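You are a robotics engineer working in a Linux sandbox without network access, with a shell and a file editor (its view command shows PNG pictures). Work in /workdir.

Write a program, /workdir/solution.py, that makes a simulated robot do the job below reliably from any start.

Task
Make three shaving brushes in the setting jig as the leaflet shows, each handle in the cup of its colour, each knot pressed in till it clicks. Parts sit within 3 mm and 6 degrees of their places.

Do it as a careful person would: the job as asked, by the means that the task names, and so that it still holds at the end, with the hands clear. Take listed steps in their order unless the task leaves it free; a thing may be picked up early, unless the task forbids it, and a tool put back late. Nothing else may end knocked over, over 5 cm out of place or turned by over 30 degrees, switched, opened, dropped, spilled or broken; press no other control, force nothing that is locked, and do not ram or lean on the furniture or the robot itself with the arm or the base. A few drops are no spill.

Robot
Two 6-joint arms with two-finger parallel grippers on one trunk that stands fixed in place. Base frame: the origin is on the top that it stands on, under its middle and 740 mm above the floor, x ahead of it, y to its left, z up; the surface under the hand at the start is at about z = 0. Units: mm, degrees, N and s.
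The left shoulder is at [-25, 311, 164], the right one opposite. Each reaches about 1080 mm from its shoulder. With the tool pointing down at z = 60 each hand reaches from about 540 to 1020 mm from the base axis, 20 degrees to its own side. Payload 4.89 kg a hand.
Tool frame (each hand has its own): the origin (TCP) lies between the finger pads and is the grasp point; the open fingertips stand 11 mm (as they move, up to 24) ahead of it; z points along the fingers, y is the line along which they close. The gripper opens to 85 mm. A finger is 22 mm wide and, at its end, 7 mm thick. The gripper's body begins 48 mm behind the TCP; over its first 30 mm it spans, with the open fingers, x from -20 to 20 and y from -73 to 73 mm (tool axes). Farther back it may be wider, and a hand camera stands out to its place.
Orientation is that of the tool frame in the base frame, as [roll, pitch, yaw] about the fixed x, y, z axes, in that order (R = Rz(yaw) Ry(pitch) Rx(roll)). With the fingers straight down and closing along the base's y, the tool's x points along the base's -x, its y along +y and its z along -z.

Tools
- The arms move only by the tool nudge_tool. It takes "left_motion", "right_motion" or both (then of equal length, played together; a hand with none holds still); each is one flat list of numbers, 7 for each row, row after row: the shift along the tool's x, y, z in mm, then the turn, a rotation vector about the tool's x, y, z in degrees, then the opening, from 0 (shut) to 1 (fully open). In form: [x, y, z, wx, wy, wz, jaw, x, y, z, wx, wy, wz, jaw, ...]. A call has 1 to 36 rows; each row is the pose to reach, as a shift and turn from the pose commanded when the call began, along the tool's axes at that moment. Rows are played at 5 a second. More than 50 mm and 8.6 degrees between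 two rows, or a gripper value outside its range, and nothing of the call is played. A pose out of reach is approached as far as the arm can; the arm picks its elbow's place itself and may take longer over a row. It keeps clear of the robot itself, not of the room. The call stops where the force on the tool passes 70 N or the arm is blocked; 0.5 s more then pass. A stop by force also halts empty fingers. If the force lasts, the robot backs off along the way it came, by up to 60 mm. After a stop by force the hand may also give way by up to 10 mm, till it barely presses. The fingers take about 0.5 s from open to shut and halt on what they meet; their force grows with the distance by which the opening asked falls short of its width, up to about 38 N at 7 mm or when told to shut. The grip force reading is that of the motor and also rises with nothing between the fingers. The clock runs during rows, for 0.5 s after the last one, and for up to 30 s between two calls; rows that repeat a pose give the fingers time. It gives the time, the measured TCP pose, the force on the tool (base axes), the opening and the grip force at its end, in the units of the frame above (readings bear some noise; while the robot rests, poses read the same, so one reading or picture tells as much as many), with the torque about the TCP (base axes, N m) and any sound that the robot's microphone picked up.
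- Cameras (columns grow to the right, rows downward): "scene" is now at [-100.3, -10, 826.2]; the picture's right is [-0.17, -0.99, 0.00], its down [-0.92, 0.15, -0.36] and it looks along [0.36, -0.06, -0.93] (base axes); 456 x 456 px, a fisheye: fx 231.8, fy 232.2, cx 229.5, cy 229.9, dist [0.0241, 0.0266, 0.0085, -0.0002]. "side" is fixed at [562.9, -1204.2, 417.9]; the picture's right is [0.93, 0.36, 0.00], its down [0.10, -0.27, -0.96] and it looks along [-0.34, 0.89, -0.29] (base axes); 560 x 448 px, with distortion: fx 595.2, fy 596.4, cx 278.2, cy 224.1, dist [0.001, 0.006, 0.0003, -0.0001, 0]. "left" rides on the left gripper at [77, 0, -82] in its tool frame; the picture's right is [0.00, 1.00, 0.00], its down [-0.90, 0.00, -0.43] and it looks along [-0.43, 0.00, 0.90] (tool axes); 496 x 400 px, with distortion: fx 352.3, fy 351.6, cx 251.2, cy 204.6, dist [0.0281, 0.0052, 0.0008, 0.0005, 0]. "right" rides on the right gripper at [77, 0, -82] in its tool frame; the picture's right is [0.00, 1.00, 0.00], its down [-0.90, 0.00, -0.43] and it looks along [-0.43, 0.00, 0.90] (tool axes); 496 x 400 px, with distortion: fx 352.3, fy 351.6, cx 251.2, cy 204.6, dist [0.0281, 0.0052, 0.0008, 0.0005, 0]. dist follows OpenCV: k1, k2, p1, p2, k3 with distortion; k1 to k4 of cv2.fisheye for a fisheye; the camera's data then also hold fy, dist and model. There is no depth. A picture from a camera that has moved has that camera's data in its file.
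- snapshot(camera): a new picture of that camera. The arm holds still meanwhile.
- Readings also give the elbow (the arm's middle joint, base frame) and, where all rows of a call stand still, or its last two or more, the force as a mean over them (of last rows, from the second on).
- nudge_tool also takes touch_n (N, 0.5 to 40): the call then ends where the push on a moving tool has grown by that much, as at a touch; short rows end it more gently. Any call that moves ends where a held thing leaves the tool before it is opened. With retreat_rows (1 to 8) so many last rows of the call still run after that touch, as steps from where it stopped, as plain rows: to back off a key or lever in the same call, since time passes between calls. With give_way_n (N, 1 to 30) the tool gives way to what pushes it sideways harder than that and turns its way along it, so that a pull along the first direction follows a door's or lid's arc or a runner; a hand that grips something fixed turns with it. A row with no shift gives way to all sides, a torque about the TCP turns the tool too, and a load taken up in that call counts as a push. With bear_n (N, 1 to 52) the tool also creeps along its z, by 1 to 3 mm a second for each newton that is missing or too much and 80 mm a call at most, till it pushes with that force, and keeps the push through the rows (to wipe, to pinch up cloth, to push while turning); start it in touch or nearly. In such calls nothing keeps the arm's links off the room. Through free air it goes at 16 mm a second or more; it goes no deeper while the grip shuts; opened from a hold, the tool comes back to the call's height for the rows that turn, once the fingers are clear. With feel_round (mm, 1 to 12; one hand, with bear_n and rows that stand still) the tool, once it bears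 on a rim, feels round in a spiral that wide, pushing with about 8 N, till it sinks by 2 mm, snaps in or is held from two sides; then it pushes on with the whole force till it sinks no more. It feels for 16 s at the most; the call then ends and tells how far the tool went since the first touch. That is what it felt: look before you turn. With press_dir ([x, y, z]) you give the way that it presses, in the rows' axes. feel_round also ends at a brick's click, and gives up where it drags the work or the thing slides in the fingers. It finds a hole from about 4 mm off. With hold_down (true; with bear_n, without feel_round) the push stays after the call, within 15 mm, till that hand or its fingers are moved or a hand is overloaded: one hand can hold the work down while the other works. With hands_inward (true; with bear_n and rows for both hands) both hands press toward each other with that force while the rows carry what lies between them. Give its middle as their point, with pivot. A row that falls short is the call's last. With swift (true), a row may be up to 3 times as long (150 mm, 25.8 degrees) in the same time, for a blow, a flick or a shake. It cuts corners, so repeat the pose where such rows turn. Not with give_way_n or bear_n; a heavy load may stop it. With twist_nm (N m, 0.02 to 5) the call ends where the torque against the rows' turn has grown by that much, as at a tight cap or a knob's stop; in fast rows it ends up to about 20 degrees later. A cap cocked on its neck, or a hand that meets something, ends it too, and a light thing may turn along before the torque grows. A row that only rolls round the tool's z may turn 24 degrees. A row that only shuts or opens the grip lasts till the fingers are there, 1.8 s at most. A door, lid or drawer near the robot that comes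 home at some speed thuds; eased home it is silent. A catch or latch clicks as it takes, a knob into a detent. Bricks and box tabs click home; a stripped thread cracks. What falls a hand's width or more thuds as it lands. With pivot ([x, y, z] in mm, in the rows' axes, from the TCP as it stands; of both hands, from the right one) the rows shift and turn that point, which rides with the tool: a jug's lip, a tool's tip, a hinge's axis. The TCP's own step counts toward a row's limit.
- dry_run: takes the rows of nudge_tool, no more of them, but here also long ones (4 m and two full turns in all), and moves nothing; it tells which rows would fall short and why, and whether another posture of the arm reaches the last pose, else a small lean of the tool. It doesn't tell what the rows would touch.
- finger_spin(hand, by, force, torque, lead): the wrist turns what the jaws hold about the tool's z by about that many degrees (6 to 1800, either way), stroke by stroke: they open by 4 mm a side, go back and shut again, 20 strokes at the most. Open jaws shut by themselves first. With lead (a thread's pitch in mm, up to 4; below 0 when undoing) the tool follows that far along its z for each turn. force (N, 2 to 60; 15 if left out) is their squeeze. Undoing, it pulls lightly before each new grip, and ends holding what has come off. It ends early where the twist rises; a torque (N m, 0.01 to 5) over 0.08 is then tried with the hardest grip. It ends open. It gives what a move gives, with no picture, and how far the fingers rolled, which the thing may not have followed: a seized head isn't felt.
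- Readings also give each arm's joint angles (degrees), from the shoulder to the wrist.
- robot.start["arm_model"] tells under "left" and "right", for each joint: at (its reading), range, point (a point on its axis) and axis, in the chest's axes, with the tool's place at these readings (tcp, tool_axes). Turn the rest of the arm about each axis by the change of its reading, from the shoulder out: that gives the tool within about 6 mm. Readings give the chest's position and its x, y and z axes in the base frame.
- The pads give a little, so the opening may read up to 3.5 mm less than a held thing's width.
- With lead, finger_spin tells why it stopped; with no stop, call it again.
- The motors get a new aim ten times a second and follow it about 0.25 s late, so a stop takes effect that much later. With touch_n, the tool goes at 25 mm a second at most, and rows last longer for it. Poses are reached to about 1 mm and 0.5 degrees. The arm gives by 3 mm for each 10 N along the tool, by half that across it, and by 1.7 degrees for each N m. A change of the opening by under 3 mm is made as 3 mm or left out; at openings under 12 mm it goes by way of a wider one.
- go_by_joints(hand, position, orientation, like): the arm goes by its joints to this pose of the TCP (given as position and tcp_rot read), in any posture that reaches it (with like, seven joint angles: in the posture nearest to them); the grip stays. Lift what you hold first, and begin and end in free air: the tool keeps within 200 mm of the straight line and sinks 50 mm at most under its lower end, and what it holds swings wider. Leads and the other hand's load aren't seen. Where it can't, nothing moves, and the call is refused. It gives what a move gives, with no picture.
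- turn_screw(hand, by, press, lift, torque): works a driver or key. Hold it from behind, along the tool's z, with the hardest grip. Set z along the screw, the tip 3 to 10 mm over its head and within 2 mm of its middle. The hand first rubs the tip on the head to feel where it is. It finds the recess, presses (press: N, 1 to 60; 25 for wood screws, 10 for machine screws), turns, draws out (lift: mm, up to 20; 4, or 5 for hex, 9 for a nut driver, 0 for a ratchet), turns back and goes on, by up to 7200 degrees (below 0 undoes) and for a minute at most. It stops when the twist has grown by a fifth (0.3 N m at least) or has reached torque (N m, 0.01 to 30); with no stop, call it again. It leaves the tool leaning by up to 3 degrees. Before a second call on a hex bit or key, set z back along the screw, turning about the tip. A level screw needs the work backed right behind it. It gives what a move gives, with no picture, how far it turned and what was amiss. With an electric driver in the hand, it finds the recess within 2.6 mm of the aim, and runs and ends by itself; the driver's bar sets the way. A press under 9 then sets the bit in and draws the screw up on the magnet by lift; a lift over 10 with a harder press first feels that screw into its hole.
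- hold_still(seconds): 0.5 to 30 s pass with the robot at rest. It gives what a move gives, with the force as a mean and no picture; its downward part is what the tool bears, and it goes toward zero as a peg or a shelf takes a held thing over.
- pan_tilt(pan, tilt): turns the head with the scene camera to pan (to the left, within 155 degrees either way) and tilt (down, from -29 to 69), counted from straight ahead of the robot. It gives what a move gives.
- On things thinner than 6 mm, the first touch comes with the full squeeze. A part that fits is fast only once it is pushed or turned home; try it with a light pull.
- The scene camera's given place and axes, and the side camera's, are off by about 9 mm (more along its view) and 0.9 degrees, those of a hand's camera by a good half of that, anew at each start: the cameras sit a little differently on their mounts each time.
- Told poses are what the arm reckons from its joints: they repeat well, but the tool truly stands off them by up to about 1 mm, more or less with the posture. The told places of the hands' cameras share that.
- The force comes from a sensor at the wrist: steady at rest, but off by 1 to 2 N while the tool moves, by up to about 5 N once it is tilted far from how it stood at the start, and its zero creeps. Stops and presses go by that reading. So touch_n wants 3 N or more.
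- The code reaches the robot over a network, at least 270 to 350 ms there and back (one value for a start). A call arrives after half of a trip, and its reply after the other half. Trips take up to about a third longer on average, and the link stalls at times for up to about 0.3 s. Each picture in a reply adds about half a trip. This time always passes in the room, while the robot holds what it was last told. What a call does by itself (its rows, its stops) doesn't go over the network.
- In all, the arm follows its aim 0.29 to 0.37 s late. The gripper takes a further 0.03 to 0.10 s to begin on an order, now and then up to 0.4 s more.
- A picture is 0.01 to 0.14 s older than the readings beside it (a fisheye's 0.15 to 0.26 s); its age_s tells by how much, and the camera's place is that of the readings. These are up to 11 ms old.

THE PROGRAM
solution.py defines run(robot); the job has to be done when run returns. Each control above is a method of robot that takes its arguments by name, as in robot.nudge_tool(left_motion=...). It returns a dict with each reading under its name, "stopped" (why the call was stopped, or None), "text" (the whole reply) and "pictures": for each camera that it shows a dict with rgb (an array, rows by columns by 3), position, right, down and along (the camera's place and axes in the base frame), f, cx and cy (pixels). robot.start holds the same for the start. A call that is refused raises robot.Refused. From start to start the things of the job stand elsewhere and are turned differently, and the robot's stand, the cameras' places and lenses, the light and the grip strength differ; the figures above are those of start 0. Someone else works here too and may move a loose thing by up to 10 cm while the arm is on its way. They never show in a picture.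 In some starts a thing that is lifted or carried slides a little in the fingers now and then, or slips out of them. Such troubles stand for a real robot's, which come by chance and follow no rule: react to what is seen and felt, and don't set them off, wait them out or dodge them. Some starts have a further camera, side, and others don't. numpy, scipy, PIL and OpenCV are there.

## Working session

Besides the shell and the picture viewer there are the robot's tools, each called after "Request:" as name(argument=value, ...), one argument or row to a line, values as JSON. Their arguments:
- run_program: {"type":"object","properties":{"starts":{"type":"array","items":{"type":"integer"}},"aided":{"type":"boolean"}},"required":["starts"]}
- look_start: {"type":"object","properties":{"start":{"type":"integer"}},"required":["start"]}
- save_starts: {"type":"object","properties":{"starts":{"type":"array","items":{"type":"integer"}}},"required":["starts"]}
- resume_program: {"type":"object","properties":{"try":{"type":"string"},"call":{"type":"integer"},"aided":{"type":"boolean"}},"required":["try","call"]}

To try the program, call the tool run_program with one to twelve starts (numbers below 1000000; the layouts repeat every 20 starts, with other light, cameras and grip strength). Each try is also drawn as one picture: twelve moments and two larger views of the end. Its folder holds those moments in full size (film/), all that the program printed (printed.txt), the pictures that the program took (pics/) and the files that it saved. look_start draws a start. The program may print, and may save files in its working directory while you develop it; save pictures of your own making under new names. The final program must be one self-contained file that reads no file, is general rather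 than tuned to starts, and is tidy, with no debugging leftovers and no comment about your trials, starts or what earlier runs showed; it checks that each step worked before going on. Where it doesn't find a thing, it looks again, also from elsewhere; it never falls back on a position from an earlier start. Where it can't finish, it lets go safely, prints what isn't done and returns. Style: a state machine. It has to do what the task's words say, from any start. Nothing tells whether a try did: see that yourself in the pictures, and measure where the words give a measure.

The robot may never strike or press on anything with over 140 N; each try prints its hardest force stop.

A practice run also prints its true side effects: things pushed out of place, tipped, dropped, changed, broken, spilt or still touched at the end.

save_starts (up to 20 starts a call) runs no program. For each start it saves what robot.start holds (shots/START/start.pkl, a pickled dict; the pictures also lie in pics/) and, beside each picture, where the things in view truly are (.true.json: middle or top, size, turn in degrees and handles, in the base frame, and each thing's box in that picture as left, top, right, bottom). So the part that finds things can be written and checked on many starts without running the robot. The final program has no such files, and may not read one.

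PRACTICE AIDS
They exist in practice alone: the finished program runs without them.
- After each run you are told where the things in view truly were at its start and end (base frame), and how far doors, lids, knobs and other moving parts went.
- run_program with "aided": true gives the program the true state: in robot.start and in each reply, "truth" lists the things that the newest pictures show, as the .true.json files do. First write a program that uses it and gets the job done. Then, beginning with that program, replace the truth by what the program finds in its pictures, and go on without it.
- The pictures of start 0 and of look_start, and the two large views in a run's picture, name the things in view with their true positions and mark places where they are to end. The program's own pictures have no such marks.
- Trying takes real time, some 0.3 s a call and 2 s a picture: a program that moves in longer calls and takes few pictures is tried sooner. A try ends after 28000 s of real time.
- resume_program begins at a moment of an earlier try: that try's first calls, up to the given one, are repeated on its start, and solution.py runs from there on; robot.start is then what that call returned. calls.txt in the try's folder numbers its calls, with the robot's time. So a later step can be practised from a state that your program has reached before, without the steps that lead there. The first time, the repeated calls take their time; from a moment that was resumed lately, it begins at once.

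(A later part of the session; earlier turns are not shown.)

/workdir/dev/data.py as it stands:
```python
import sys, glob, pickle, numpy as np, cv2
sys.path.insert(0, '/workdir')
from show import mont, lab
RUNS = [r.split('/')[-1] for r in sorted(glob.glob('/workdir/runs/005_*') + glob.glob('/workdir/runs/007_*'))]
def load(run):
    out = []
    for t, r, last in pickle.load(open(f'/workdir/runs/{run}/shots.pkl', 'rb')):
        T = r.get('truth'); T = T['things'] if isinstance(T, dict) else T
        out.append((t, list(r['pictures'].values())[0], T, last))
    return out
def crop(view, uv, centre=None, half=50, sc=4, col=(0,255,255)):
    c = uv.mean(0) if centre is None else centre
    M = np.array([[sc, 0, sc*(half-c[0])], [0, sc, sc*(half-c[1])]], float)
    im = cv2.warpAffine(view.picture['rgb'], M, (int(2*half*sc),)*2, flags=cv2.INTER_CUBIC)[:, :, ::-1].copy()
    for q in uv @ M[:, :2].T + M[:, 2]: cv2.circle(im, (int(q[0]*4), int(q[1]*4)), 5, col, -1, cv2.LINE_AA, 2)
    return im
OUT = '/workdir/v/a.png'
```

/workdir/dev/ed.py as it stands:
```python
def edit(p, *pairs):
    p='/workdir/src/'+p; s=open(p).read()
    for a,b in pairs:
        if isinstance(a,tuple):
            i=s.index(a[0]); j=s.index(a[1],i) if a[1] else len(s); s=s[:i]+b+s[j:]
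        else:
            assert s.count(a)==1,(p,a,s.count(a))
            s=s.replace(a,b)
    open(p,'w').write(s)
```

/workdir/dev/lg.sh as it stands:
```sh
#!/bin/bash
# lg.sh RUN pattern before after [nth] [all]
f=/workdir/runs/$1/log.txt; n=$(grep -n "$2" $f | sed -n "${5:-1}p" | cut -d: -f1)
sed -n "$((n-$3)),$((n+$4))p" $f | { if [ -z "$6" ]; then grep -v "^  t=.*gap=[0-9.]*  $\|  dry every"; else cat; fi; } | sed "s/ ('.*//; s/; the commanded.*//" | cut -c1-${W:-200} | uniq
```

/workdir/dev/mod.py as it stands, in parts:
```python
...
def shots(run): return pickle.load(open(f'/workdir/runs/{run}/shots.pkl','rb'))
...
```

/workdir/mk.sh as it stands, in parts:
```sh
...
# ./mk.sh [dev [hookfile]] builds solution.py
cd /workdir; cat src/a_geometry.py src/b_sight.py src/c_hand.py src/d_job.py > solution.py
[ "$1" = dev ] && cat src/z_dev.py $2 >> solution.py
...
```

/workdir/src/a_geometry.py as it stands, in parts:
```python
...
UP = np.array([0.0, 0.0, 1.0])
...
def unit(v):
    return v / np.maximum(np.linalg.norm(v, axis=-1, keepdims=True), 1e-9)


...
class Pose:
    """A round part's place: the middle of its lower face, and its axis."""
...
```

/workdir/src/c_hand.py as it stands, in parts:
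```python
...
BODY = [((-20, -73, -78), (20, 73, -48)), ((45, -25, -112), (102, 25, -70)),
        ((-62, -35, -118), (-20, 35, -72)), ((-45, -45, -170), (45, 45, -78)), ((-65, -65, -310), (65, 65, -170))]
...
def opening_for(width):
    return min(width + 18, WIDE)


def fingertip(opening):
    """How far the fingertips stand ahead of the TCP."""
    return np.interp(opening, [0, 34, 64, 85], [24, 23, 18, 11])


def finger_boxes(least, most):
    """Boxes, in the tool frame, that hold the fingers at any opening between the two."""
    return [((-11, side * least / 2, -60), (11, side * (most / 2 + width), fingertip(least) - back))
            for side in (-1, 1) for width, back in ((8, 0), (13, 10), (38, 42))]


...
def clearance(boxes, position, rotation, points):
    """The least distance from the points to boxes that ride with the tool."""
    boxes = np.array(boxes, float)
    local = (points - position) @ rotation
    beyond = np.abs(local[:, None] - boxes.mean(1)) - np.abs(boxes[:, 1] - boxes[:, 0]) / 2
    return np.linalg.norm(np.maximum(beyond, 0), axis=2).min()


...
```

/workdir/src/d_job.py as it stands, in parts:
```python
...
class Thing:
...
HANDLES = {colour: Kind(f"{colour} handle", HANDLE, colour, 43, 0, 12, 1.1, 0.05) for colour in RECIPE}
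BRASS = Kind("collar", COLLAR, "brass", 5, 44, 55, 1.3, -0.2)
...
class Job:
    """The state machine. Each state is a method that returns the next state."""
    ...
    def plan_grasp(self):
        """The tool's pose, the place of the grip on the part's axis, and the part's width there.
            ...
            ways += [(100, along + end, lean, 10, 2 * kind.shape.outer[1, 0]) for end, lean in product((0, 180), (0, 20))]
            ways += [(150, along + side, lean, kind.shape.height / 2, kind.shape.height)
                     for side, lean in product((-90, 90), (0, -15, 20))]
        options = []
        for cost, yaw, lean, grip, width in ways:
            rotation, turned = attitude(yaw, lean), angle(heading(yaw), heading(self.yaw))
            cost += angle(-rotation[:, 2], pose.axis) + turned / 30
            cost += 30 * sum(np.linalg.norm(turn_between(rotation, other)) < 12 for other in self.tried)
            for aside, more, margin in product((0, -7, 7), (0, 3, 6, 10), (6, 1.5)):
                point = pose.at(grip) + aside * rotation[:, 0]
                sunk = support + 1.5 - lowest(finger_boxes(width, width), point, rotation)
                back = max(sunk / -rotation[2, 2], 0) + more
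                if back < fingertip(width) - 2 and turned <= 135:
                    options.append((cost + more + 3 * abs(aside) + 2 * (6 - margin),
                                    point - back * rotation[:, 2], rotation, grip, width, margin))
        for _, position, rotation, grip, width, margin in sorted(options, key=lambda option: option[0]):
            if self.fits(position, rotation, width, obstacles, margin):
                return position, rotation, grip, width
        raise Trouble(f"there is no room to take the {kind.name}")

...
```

View /workdir/v/a.png

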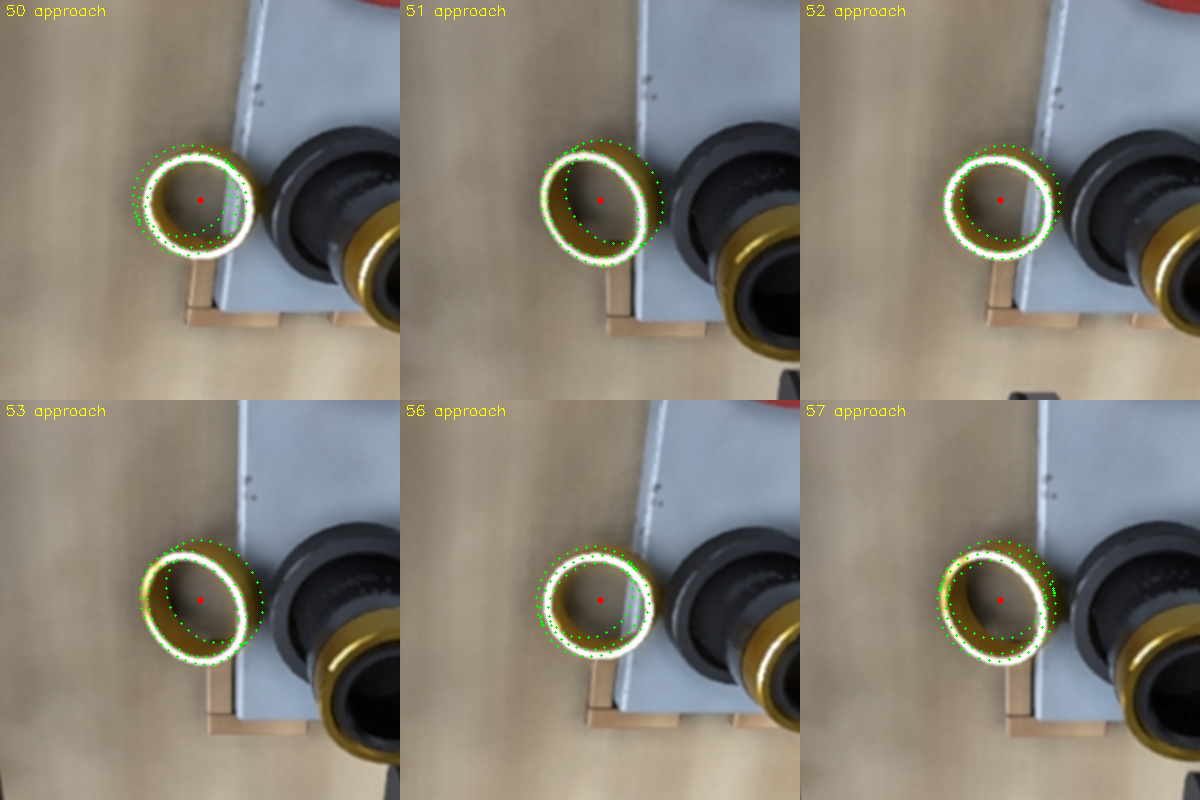

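```bash
cd /workdir/dev && sed -n 386,400p ../runs/017_start9/log.txt | cut -c1-200; cat mod.py; cat > t41.py <<'E'
from mod import *
import mod
S=shots('017_start9'); s=S[53]
class H:
    base=np.array([60.,-420,0]); aim=s['position']
    def reaches(self,*a): return True
job=Job.__new__(Job); job.hand=H(); job.cups=s['cups']; job.tried=[]; job.laid_out=[]; job.loose=[]
job.placed={(c,HANDLES[c]):Thing(HANDLES[c],Pose(f,UP)) for c,f in job.cups.items()}
job.placed.update({(c,BRASS):Thing(BRASS,Pose(f+44*UP,UP)) for c,f in job.cups.items() if c!='green'})
job.thing=Thing(BRASS,Pose(np.array([349.8,-299.3,17.6]),unit(np.array([.47,0,.88]))))
f=job.fits
def fits(p,r,w,o,m):
    boxes = finger_boxes(w, opening_for(w)) + BODY
    c=[round(clearance([b],p,r,o),1) for b in boxes]
    print(np.round(p,1),np.round(Rotation.from_matrix(r).as_euler('xyz',degrees=True)),w,m,c,f(p,r,w,o,m)); return False
job.fits=fits
try: job.plan_grasp()
except Trouble as e: print(e)
E
python t41.py | head -40
```

```text
  SNAP 53
  ~ triangulate [ 349.8 -299.3   17.6] tilt 28 e 0.89 m 0.31
  ~ triangulate [ 349.8 -299.3   17.6] tilt 28 e 0.89 m 0.31
  ~ triangulate [ 349.1 -298.9   16.7] tilt 32 e 0.87 m 0.32
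= [ 349.8 -299.3   17.6] [0.47 0.   0.88]
grasp ('green', 'collar')
TROUBLE there is no room to take the collar
recover ('green', 'collar')
  t=443.1 n=3 p=[351.8, -299.5, 127.1] r=[-179.9, 0.3, -90.1] F=[-0.3, -0.1, 1.3] gap=64.4  
  dry every row is in reach
  t=445.3 n=4 p=[351.8, -299.6, 156.8] r=[-179.8, 0.3, -90.1] F=[-0.2, -0.3, 0.1] gap=64.4  
survey ('green', 'collar')
  t=446.7 n=2 p=[352.0, -299.5, 199.3] r=[-179.8, 0.3, -90.1] F=[0.3, -0.3, 0.7] gap=64.4  
  t=448.3 n=2 p=[352.0, -299.4, 199.3] r=[180.0, -0.2, -90.1] F=[0.4, 0.3, 0.7] gap=85.0  
  t=452.2 n=15 p=[355.0, -190.1, 255.0] r=[-179.8, -19.9, 179.9] F=[-0.1, -0.2, 1.2] gap=85.0  
import sys, pickle
for f in ('a_geometry','b_sight','c_hand','d_job'): exec(open(f'/workdir/src/{f}.py').read())
from data import *
np.set_printoptions(precision=2,suppress=True,linewidth=200)
res = pickle.load(open('/workdir/dev/cal.pkl','rb'))
def offset(run): return (res[run][1]-[[310,-300,21],[310,-380,21],[310,-460,21.]]).mean(0)*[1,1,0]
def tool(l): return np.array(l['right_position']), Rotation.from_euler('xyz',l['right_tcp_rot'],degrees=True).as_matrix()
def fingers(P,R,gap): return [P+corners(b)@R.T for b in finger_boxes(gap,gap)]
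def mkview(run,p,l,mask=True):
    P,R=tool(l); return View(p,res[run][0],fingers(P,R,l['right_finger_gap']) if mask else [])
def shots(run): return pickle.load(open(f'/workdir/runs/{run}/shots.pkl','rb'))
def sview(s,mount=None): return View(s['pic'],s['mount'] if mount is None else mount,fingers(s['position'],s['rotation'],s['gap']))
def things(s):
    T=s['truth']; return T['things'] if isinstance(T,dict) else T
[ 359.  -299.3   36.6] [ 180.  -25. -180.] 34.0 6 [np.float64(0.0), np.float64(7.7), np.float64(33.1), np.float64(0.0), np.float64(4.3), np.float64(33.4), np.float64(36.5), np.float64(48.1), np.float64(82.5), np.float64(56.1), np.float64(148.1)] False
[ 359.  -299.3   36.6] [180. -25. 180.] 34.0 6 [np.float64(0.0), np.float64(7.7), np.float64(33.1), np.float64(0.0), np.float64(4.3), np.float64(33.4), np.float64(36.5), np.float64(48.1), np.float64(82.5), np.float64(56.1), np.float64(148.1)] False
[ 360.2 -299.3   39.4] [ 180.  -25. -180.] 34.0 6 [np.float64(0.7), np.float64(10.7), np.float64(34.3), np.float64(0.0), np.float64(7.3), np.float64(34.5), np.float64(38.7), np.float64(51.1), np.float64(84.3), np.float64(59.1), np.float64(151.1)] False
[ 360.2 -299.3   39.4] [180. -25. 180.] 34.0 6 [np.float64(0.7), np.float64(10.7), np.float64(34.2), np.float64(0.0), np.float64(7.3), np.float64(34.5), np.float64(38.7), np.float64(51.1), np.float64(84.3), np.float64(59.1), np.float64(151.1)] False
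[ 362.2 -299.3   36.3] [ 180.  -35. -180.] 34.0 6 [np.float64(0.5), np.float64(10.5), np.float64(39.9), np.float64(0.0), np.float64(5.9), np.float64(37.9), np.float64(47.7), np.float64(57.9), np.float64(93.2), np.float64(66.2), np.float64(157.9)] False
[ 362.2 -299.3   36.3] [180. -35. 180.] 34.0 6 [np.float64(0.5), np.float64(10.5), np.float64(39.9), np.float64(0.0), np.float64(5.9), np.float64(37.9), np.float64(47.7), np.float64(57.9), np.float64(93.2), np.float64(66.2), np.float64(157.9)] False
[ 358.7 -301.1   36.6] [-180.  -25.  165.] 34.0 6 [np.float64(0.0), np.float64(3.4), np.float64(18.6), np.float64(0.0), np.float64(6.6), np.float64(36.9), np.float64(20.9), np.float64(47.6), np.float64(77.6), np.float64(55.5), np.float64(140.3)] False
[ 358.7 -297.5   36.6] [-180.  -25. -165.] 34.0 6 [np.float64(2.9), np.float64(9.9), np.float64(36.7), np.float64(0.0), np.float64(0.5), np.float64(29.4), np.float64(35.4), np.float64(47.6), np.float64(81.3), np.float64(55.6), np.float64(147.6)] False
[ 363.9 -299.3   38.7] [ 180.  -35. -180.] 34.0 6 [np.float64(3.5), np.float64(13.5), np.float64(41.4), np.float64(0.0), np.float64(8.9), np.float64(40.9), np.float64(50.0), np.float64(60.9), np.float64(95.1), np.float64(69.2), np.float64(160.9)] False
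[ 363.9 -299.3   38.7] [180. -35. 180.] 34.0 6 [np.float64(3.5), np.float64(13.5), np.float64(41.4), np.float64(0.0), np.float64(8.9), np.float64(40.9), np.float64(50.0), np.float64(60.9), np.float64(95.1), np.float64(69.2), np.float64(160.9)] False
[ 360.  -301.4   39.4] [-180.  -25.  165.] 34.0 6 [np.float64(0.0), np.float64(6.4), np.float64(19.2), np.float64(0.0), np.float64(9.5), np.float64(37.9), np.float64(23.5), np.float64(50.6), np.float64(79.3), np.float64(58.5), np.float64(143.3)] False
[ 361.8 -301.9   36.3] [-180.  -35.  165.] 34.0 6 [np.float64(0.0), np.float64(4.7), np.float64(23.6), np.float64(0.0), np.float64(8.7), np.float64(40.2), np.float64(29.5), np.float64(57.1), np.float64(86.3), np.float64(64.5), np.float64(146.8)] False
[ 360.  -297.2   39.4] [-180.  -25. -165.] 34.0 6 [np.float64(3.8), np.float64(12.8), np.float64(37.8), np.float64(0.0), np.float64(3.0), np.float64(30.5), np.float64(37.6), np.float64(50.6), np.float64(83.1), np.float64(58.6), np.float64(150.6)] False
[ 361.8 -296.7   36.3] [-180.  -35. -165.] 34.0 6 [np.float64(3.7), np.float64(13.1), np.float64(43.0), np.float64(0.0), np.float64(0.7), np.float64(30.8), np.float64(46.5), np.float64(57.2), np.float64(85.3), np.float64(65.4), np.float64(157.2)] False
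[ 356.2 -299.3   36.3] [ 180.  -16. -180.] 34.0 6 [np.float64(0.0), np.float64(4.9), np.float64(27.5), np.float64(0.0), np.float64(2.7), np.float64(27.8), np.float64(26.3), np.float64(40.4), np.float64(72.5), np.float64(48.2), np.float64(140.2)] False
[ 359.  -299.3   36.6] [ 180.  -25. -180.] 34.0 1.5 [np.float64(0.0), np.float64(7.7), np.float64(33.1), np.float64(0.0), np.float64(4.3), np.float64(33.4), np.float64(36.5), np.float64(48.1), np.float64(82.5), np.float64(56.1), np.float64(148.1)] False
[ 356.2 -299.3   36.3] [180. -16. 180.] 34.0 6 [np.float64(0.0), np.float64(4.9), np.float64(27.5), np.float64(0.0), np.float64(2.7), np.float64(27.8), np.float64(26.3), np.float64(40.4), np.float64(72.5), np.float64(48.2), np.float64(140.2)] False
[ 359.  -299.3   36.6] [180. -25. 180.] 34.0 1.5 [np.float64(0.0), np.float64(7.7), np.float64(33.1), np.float64(0.0), np.float64(4.3), np.float64(33.4), np.float64(36.5), np.float64(48.1), np.float64(82.5), np.float64(56.1), np.float64(148.1)] False
[ 356.1 -300.4   36.3] [-180.  -16.  165.] 34.0 6 [np.float64(0.0), np.float64(2.2), np.float64(14.8), np.float64(0.0), np.float64(4.2), np.float64(31.8), np.float64(14.1), np.float64(40.1), np.float64(70.2), np.float64(47.8), np.float64(135.6)] False
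[ 356.1 -298.2   36.3] [-180.  -16. -165.] 34.0 6 [np.float64(3.5), np.float64(7.1), np.float64(31.6), np.float64(0.0), np.float64(0.3), np.float64(23.5), np.float64(25.2), np.float64(40.1), np.float64(71.4), np.float64(47.9), np.float64(139.9)] False
[ 363.5 -302.3   38.7] [-180.  -35.  165.] 34.0 6 [np.float64(0.0), np.float64(7.7), np.float64(24.8), np.float64(2.0), np.float64(11.5), np.float64(43.2), np.float64(31.9), np.float64(60.1), np.float64(88.0), np.float64(67.1), np.float64(149.8)] False
[ 363.5 -296.3   38.7] [-180.  -35. -165.] 34.0 6 [np.float64(6.4), np.float64(16.1), np.float64(44.5), np.float64(0.0), np.float64(3.0), np.float64(33.8), np.float64(48.8), np.float64(60.2), np.float64(88.3), np.float64(68.4), np.float64(160.2)] False
[ 357.1 -299.3   39.2] [ 180.  -16. -180.] 34.0 6 [np.float64(0.0), np.float64(7.9), np.float64(28.1), np.float64(0.0), np.float64(5.7), np.float64(28.3), np.float64(28.4), np.float64(43.4), np.float64(74.3), np.float64(51.2), np.float64(143.2)] False
[ 360.2 -299.3   39.4] [ 180.  -25. -180.] 34.0 1.5 [np.float64(0.7), np.float64(10.7), np.float64(34.3), np.float64(0.0), np.float64(7.3), np.float64(34.5), np.float64(38.7), np.float64(51.1), np.float64(84.3), np.float64(59.1), np.float64(151.1)] False
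[ 357.1 -299.3   39.2] [180. -16. 180.] 34.0 6 [np.float64(0.0), np.float64(7.9), np.float64(28.1), np.float64(0.0), np.float64(5.7), np.float64(28.3), np.float64(28.4), np.float64(43.4), np.float64(74.3), np.float64(51.2), np.float64(143.2)] False
[ 360.2 -299.3   39.4] [180. -25. 180.] 34.0 1.5 [np.float64(0.7), np.float64(10.7), np.float64(34.2), np.float64(0.0), np.float64(7.3), np.float64(34.5), np.float64(38.7), np.float64(51.1), np.float64(84.3), np.float64(59.1), np.float64(151.1)] False
[ 362.2 -299.3   36.3] [ 180.  -35. -180.] 34.0 1.5 [np.float64(0.5), np.float64(10.5), np.float64(39.9), np.float64(0.0), np.float64(5.9), np.float64(37.9), np.float64(47.7), np.float64(57.9), np.float64(93.2), np.float64(66.2), np.float64(157.9)] False
[ 362.2 -299.3   36.3] [180. -35. 180.] 34.0 1.5 [np.float64(0.5), np.float64(10.5), np.float64(39.9), np.float64(0.0), np.float64(5.9), np.float64(37.9), np.float64(47.7), np.float64(57.9), np.float64(93.2), np.float64(66.2), np.float64(157.9)] False
[ 356.9 -300.6   39.2] [-180.  -16.  165.] 34.0 6 [np.float64(0.0), np.float64(5.2), np.float64(15.0), np.float64(0.0), np.float64(7.2), np.float64(32.3), np.float64(16.9), np.float64(43.1), np.float64(71.9), np.float64(50.8), np.float64(138.6)] False
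[ 356.9 -298.    39.2] [-180.  -16. -165.] 34.0 6 [np.float64(3.5), np.float64(9.8), np.float64(32.1), np.float64(0.0), np.float64(3.0), np.float64(24.0), np.float64(27.4), np.float64(43.1), np.float64(73.2), np.float64(50.9), np.float64(142.9)] False
[ 358.7 -301.1   36.6] [-180.  -25.  165.] 34.0 1.5 [np.float64(0.0), np.float64(3.4), np.float64(18.6), np.float64(0.0), np.float64(6.6), np.float64(36.9), np.float64(20.9), np.float64(47.6), np.float64(77.6), np.float64(55.5), np.float64(140.3)] False
[ 358.7 -297.5   36.6] [-180.  -25. -165.] 34.0 1.5 [np.float64(2.9), np.float64(9.9), np.float64(36.7), np.float64(0.0), np.float64(0.5), np.float64(29.4), np.float64(35.4), np.float64(47.6), np.float64(81.3), np.float64(55.6), np.float64(147.6)] False
[ 365.3 -299.3   35.2] [ 180.  -45. -180.] 34.0 6 [np.float64(3.0), np.float64(13.0), np.float64(45.0), np.float64(0.0), np.float64(7.3), np.float64(39.3), np.float64(58.6), np.float64(68.5), np.float64(94.7), np.float64(77.2), np.float64(168.5)] False
[ 365.3 -299.3   35.2] [180. -45. 180.] 34.0 6 [np.float64(2.9), np.float64(12.9), np.float64(44.9), np.float64(0.0), np.float64(7.3), np.float64(39.3), np.float64(58.6), np.float64(68.5), np.float64(94.7), np.float64(77.2), np.float64(168.5)] False
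[ 357.9 -299.3   42. ] [ 180.  -16. -180.] 34.0 6 [np.float64(0.9), np.float64(10.9), np.float64(28.8), np.float64(0.0), np.float64(8.7), np.float64(29.1), np.float64(30.7), np.float64(46.4), np.float64(76.2), np.float64(54.2), np.float64(146.2)] False
[ 357.9 -299.3   42. ] [180. -16. 180.] 34.0 6 [np.float64(0.9), np.float64(10.9), np.float64(28.8), np.float64(0.0), np.float64(8.7), np.float64(29.1), np.float64(30.7), np.float64(46.4), np.float64(76.2), np.float64(54.2), np.float64(146.2)] False
[ 363.9 -299.3   38.7] [ 180.  -35. -180.] 34.0 1.5 [np.float64(3.5), np.float64(13.5), np.float64(41.4), np.float64(0.0), np.float64(8.9), np.float64(40.9), np.float64(50.0), np.float64(60.9), np.float64(95.1), np.float64(69.2), np.float64(160.9)] False
[ 363.9 -299.3   38.7] [180. -35. 180.] 34.0 1.5 [np.float64(3.5), np.float64(13.5), np.float64(41.4), np.float64(0.0), np.float64(8.9), np.float64(40.9), np.float64(50.0), np.float64(60.9), np.float64(95.1), np.float64(69.2), np.float64(160.9)] False
[ 364.9 -302.7   35.2] [-180.  -45.  165.] 34.0 6 [np.float64(0.0), np.float64(5.8), np.float64(29.6), np.float64(1.2), np.float64(10.5), np.float64(42.1), np.float64(39.0), np.float64(67.5), np.float64(91.6), np.float64(71.5), np.float64(154.4)] False
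[ 364.9 -295.9   35.2] [-180.  -45. -165.] 34.0 6 [np.float64(6.4), np.float64(16.2), np.float64(47.6), np.float64(0.0), np.float64(0.9), np.float64(30.5), np.float64(57.4), np.float64(67.6), np.float64(85.2), np.float64(76.3), np.float64(167.6)] FalseTraceback (most recent call last):
  File "/workdir/dev/t41.py", line 17, in <module>
    try: job.plan_grasp()
         ~~~~~~~~~~~~~~^^
  File "<string>", line 379, in plan_grasp
  File "/workdir/dev/t41.py", line 15, in fits
    print(np.round(p,1),np.round(Rotation.from_matrix(r).as_euler('xyz',degrees=True)),w,m,c,f(p,r,w,o,m)); return False
    ~~~~~^^^^^^^^^^^^^^^^^^^^^^^^^^^^^^^^^^^^^^^^^^^^^^^^^^^^^^^^^^^^^^^^^^^^^^^^^^^^^^^^^^^^^^^^^^^^^^^^^
BrokenPipeError: [Errno 32] Broken pipe
```

```bash
cd /workdir/dev && python - <<'E'
from ed import edit
edit('d_job.py',
("""            for aside, more, margin in product((0, -7, 7), (0, 3, 6, 10), (6, 1.5)):""","""            for aside, more, margin in product((0, -7, 7), (0, 2.5, 5, 7.5, 10), (6, 1.5)):"""),
("""                if back < fingertip(width) - 2 and turned <= 135:
                    options.append((cost + more + 3 * abs(aside) + 2 * (6 - margin),
""","""                scant = max(back - fingertip(width) + 2, 0)
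                if scant < 3 and turned <= 135:
                    options.append((cost + more + 3 * abs(aside) + 2 * (6 - margin) + 40 * scant,
"""))
E
sed -i 's/^job.fits=fits//; s/^try: job.plan_grasp()/try: print(job.plan_grasp())/' t41.py; time python t41.py; ./lg.sh 017_start0 "^put_down" 70 20 | cut -c1-170
```

```text
(array([ 362.14, -299.29,   43.43]), array([[-0.91, -0.  , -0.42],
       [-0.  ,  1.  , -0.  ],
       [ 0.42,  0.  , -0.91]]), 5, 34.0)
  dry right hand would fall short: row 1, 2, 3, 4 (row 1: the arm 
  dry right hand would fall short: row 1, 2, 3, 4 (row 1: joint 6 
  dry right hand would fall short: row 3, 4 (row 3: the arm would 
  dry right hand would fall short: row 1, 2, 3, 4 (row 1: the arm 
  dry right hand would fall short: row 3, 4 (row 3: the arm would 
  dry right hand would fall short: row 1, 2, 3, 4 (row 1: joint 6 
  dry right hand would fall short: row 1, 2, 3, 4 (row 1: the arm 
  SNAP 82
  ~ locate [ 247.7 -563.2   17.3] tilt 79 e 0.34 m 0.74
= load [-56.4   0.5   1.5] [57.1 -0.5] 
set_down
  dry right hand would fall short: row 1, 2, 3, 4 (row 1: the arm 
  t=751.4 n=18 p=[252.8, -191.9, 33.9] r=[179.7, -13.4, -80.5] F=[0.6, 1.0, 1.7] gap=33.6 TOUCH 
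choose
approach
  SNAP 83
  SNAP 84
  ~ triangulate [ 235.7 -139.2   16.6] tilt 78 e 0.69 m 0.63
  ~ triangulate [ 235.6 -139.2   16.9] tilt 78 e 0.69 m 0.65
  ~ triangulate [ 235.7 -139.2   16.8] tilt 78 e 0.69 m 0.65
= [ 235.7 -139.2   16.8] [ 0.37 -0.91  0.21]
grasp
  SNAP 85
  ~ locate [ 235.6 -139.3   16.8] tilt 78 e 0.63 m 0.62
= load [50.3  7.9 32.5] [-50.1  -8. ] 
set_down
put_down
  t=782.1 n=10 p=[257.9, -192.6, 34.1] r=[-180.0, -16.1, 120.3] F=[-0.4, 0.3, 0.7] gap=35.2 TOUCH 
survey
  SNAP 86
= black knot [266.0, -160.0, 25.0] 81 2.44
choose
approach
  SNAP 87
  SNAP 88
  ~ triangulate [ 248.4 -132.5   17.9] tilt 80 e 0.65 m 0.70
real	0m1.028s
user	0m1.101s
sys	0m0.079s
```

```bash
cd /workdir; ls shots shots/3 shots/3/pics
```

```text
shots:
0
1
10
1007
104
11
12
125
13
14
146
15
16
17
18
19
2
2008
3
30009
4
400010
41
5
555551
6
62
7
8
83
9
999992

shots/3:
pics
start.pkl

shots/3/pics:
000_left.json
000_left.png
000_left.true.json
000_right.json
000_right.png
000_right.true.json
000_scene.json
000_scene.png
000_scene.true.json
000_side.json
000_side.png
000_side.true.json
```

```bash
cd /workdir && cat > dev/leaf.py <<'E'
import json,glob,cv2,numpy as np,os
ims=[]
for d in sorted(os.listdir('/workdir/shots'),key=int):
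    bestim=None
    for cam in ('scene','left','side'):
        f=f'/workdir/shots/{d}/pics/000_{cam}.true.json'
        if not os.path.exists(f): continue
        T=json.load(open(f)); T=T['things'] if isinstance(T,dict) else T
        for t in T:
            if 'leaflet' in t['name'] and cam=='scene':
                l,tp,r,b=[int(x) for x in t['box']]
                im=cv2.imread(f.replace('.true.json','.png'))[max(tp-3,0):b+3,max(l-3,0):r+3]
                bestim=cv2.resize(im,(200,160),interpolation=cv2.INTER_CUBIC)
    if bestim is None: bestim=np.zeros((160,200,3),np.uint8)
    cv2.putText(bestim,d,(2,12),0,.45,(0,255,255),1); ims.append(bestim)
while len(ims)%8: ims.append(ims[0]*0)
cv2.imwrite('/workdir/v/a.png',np.vstack([np.hstack(ims[i:i+8]) for i in range(0,len(ims),8)]))
E
python dev/leaf.py
```

```text
(no output)
```

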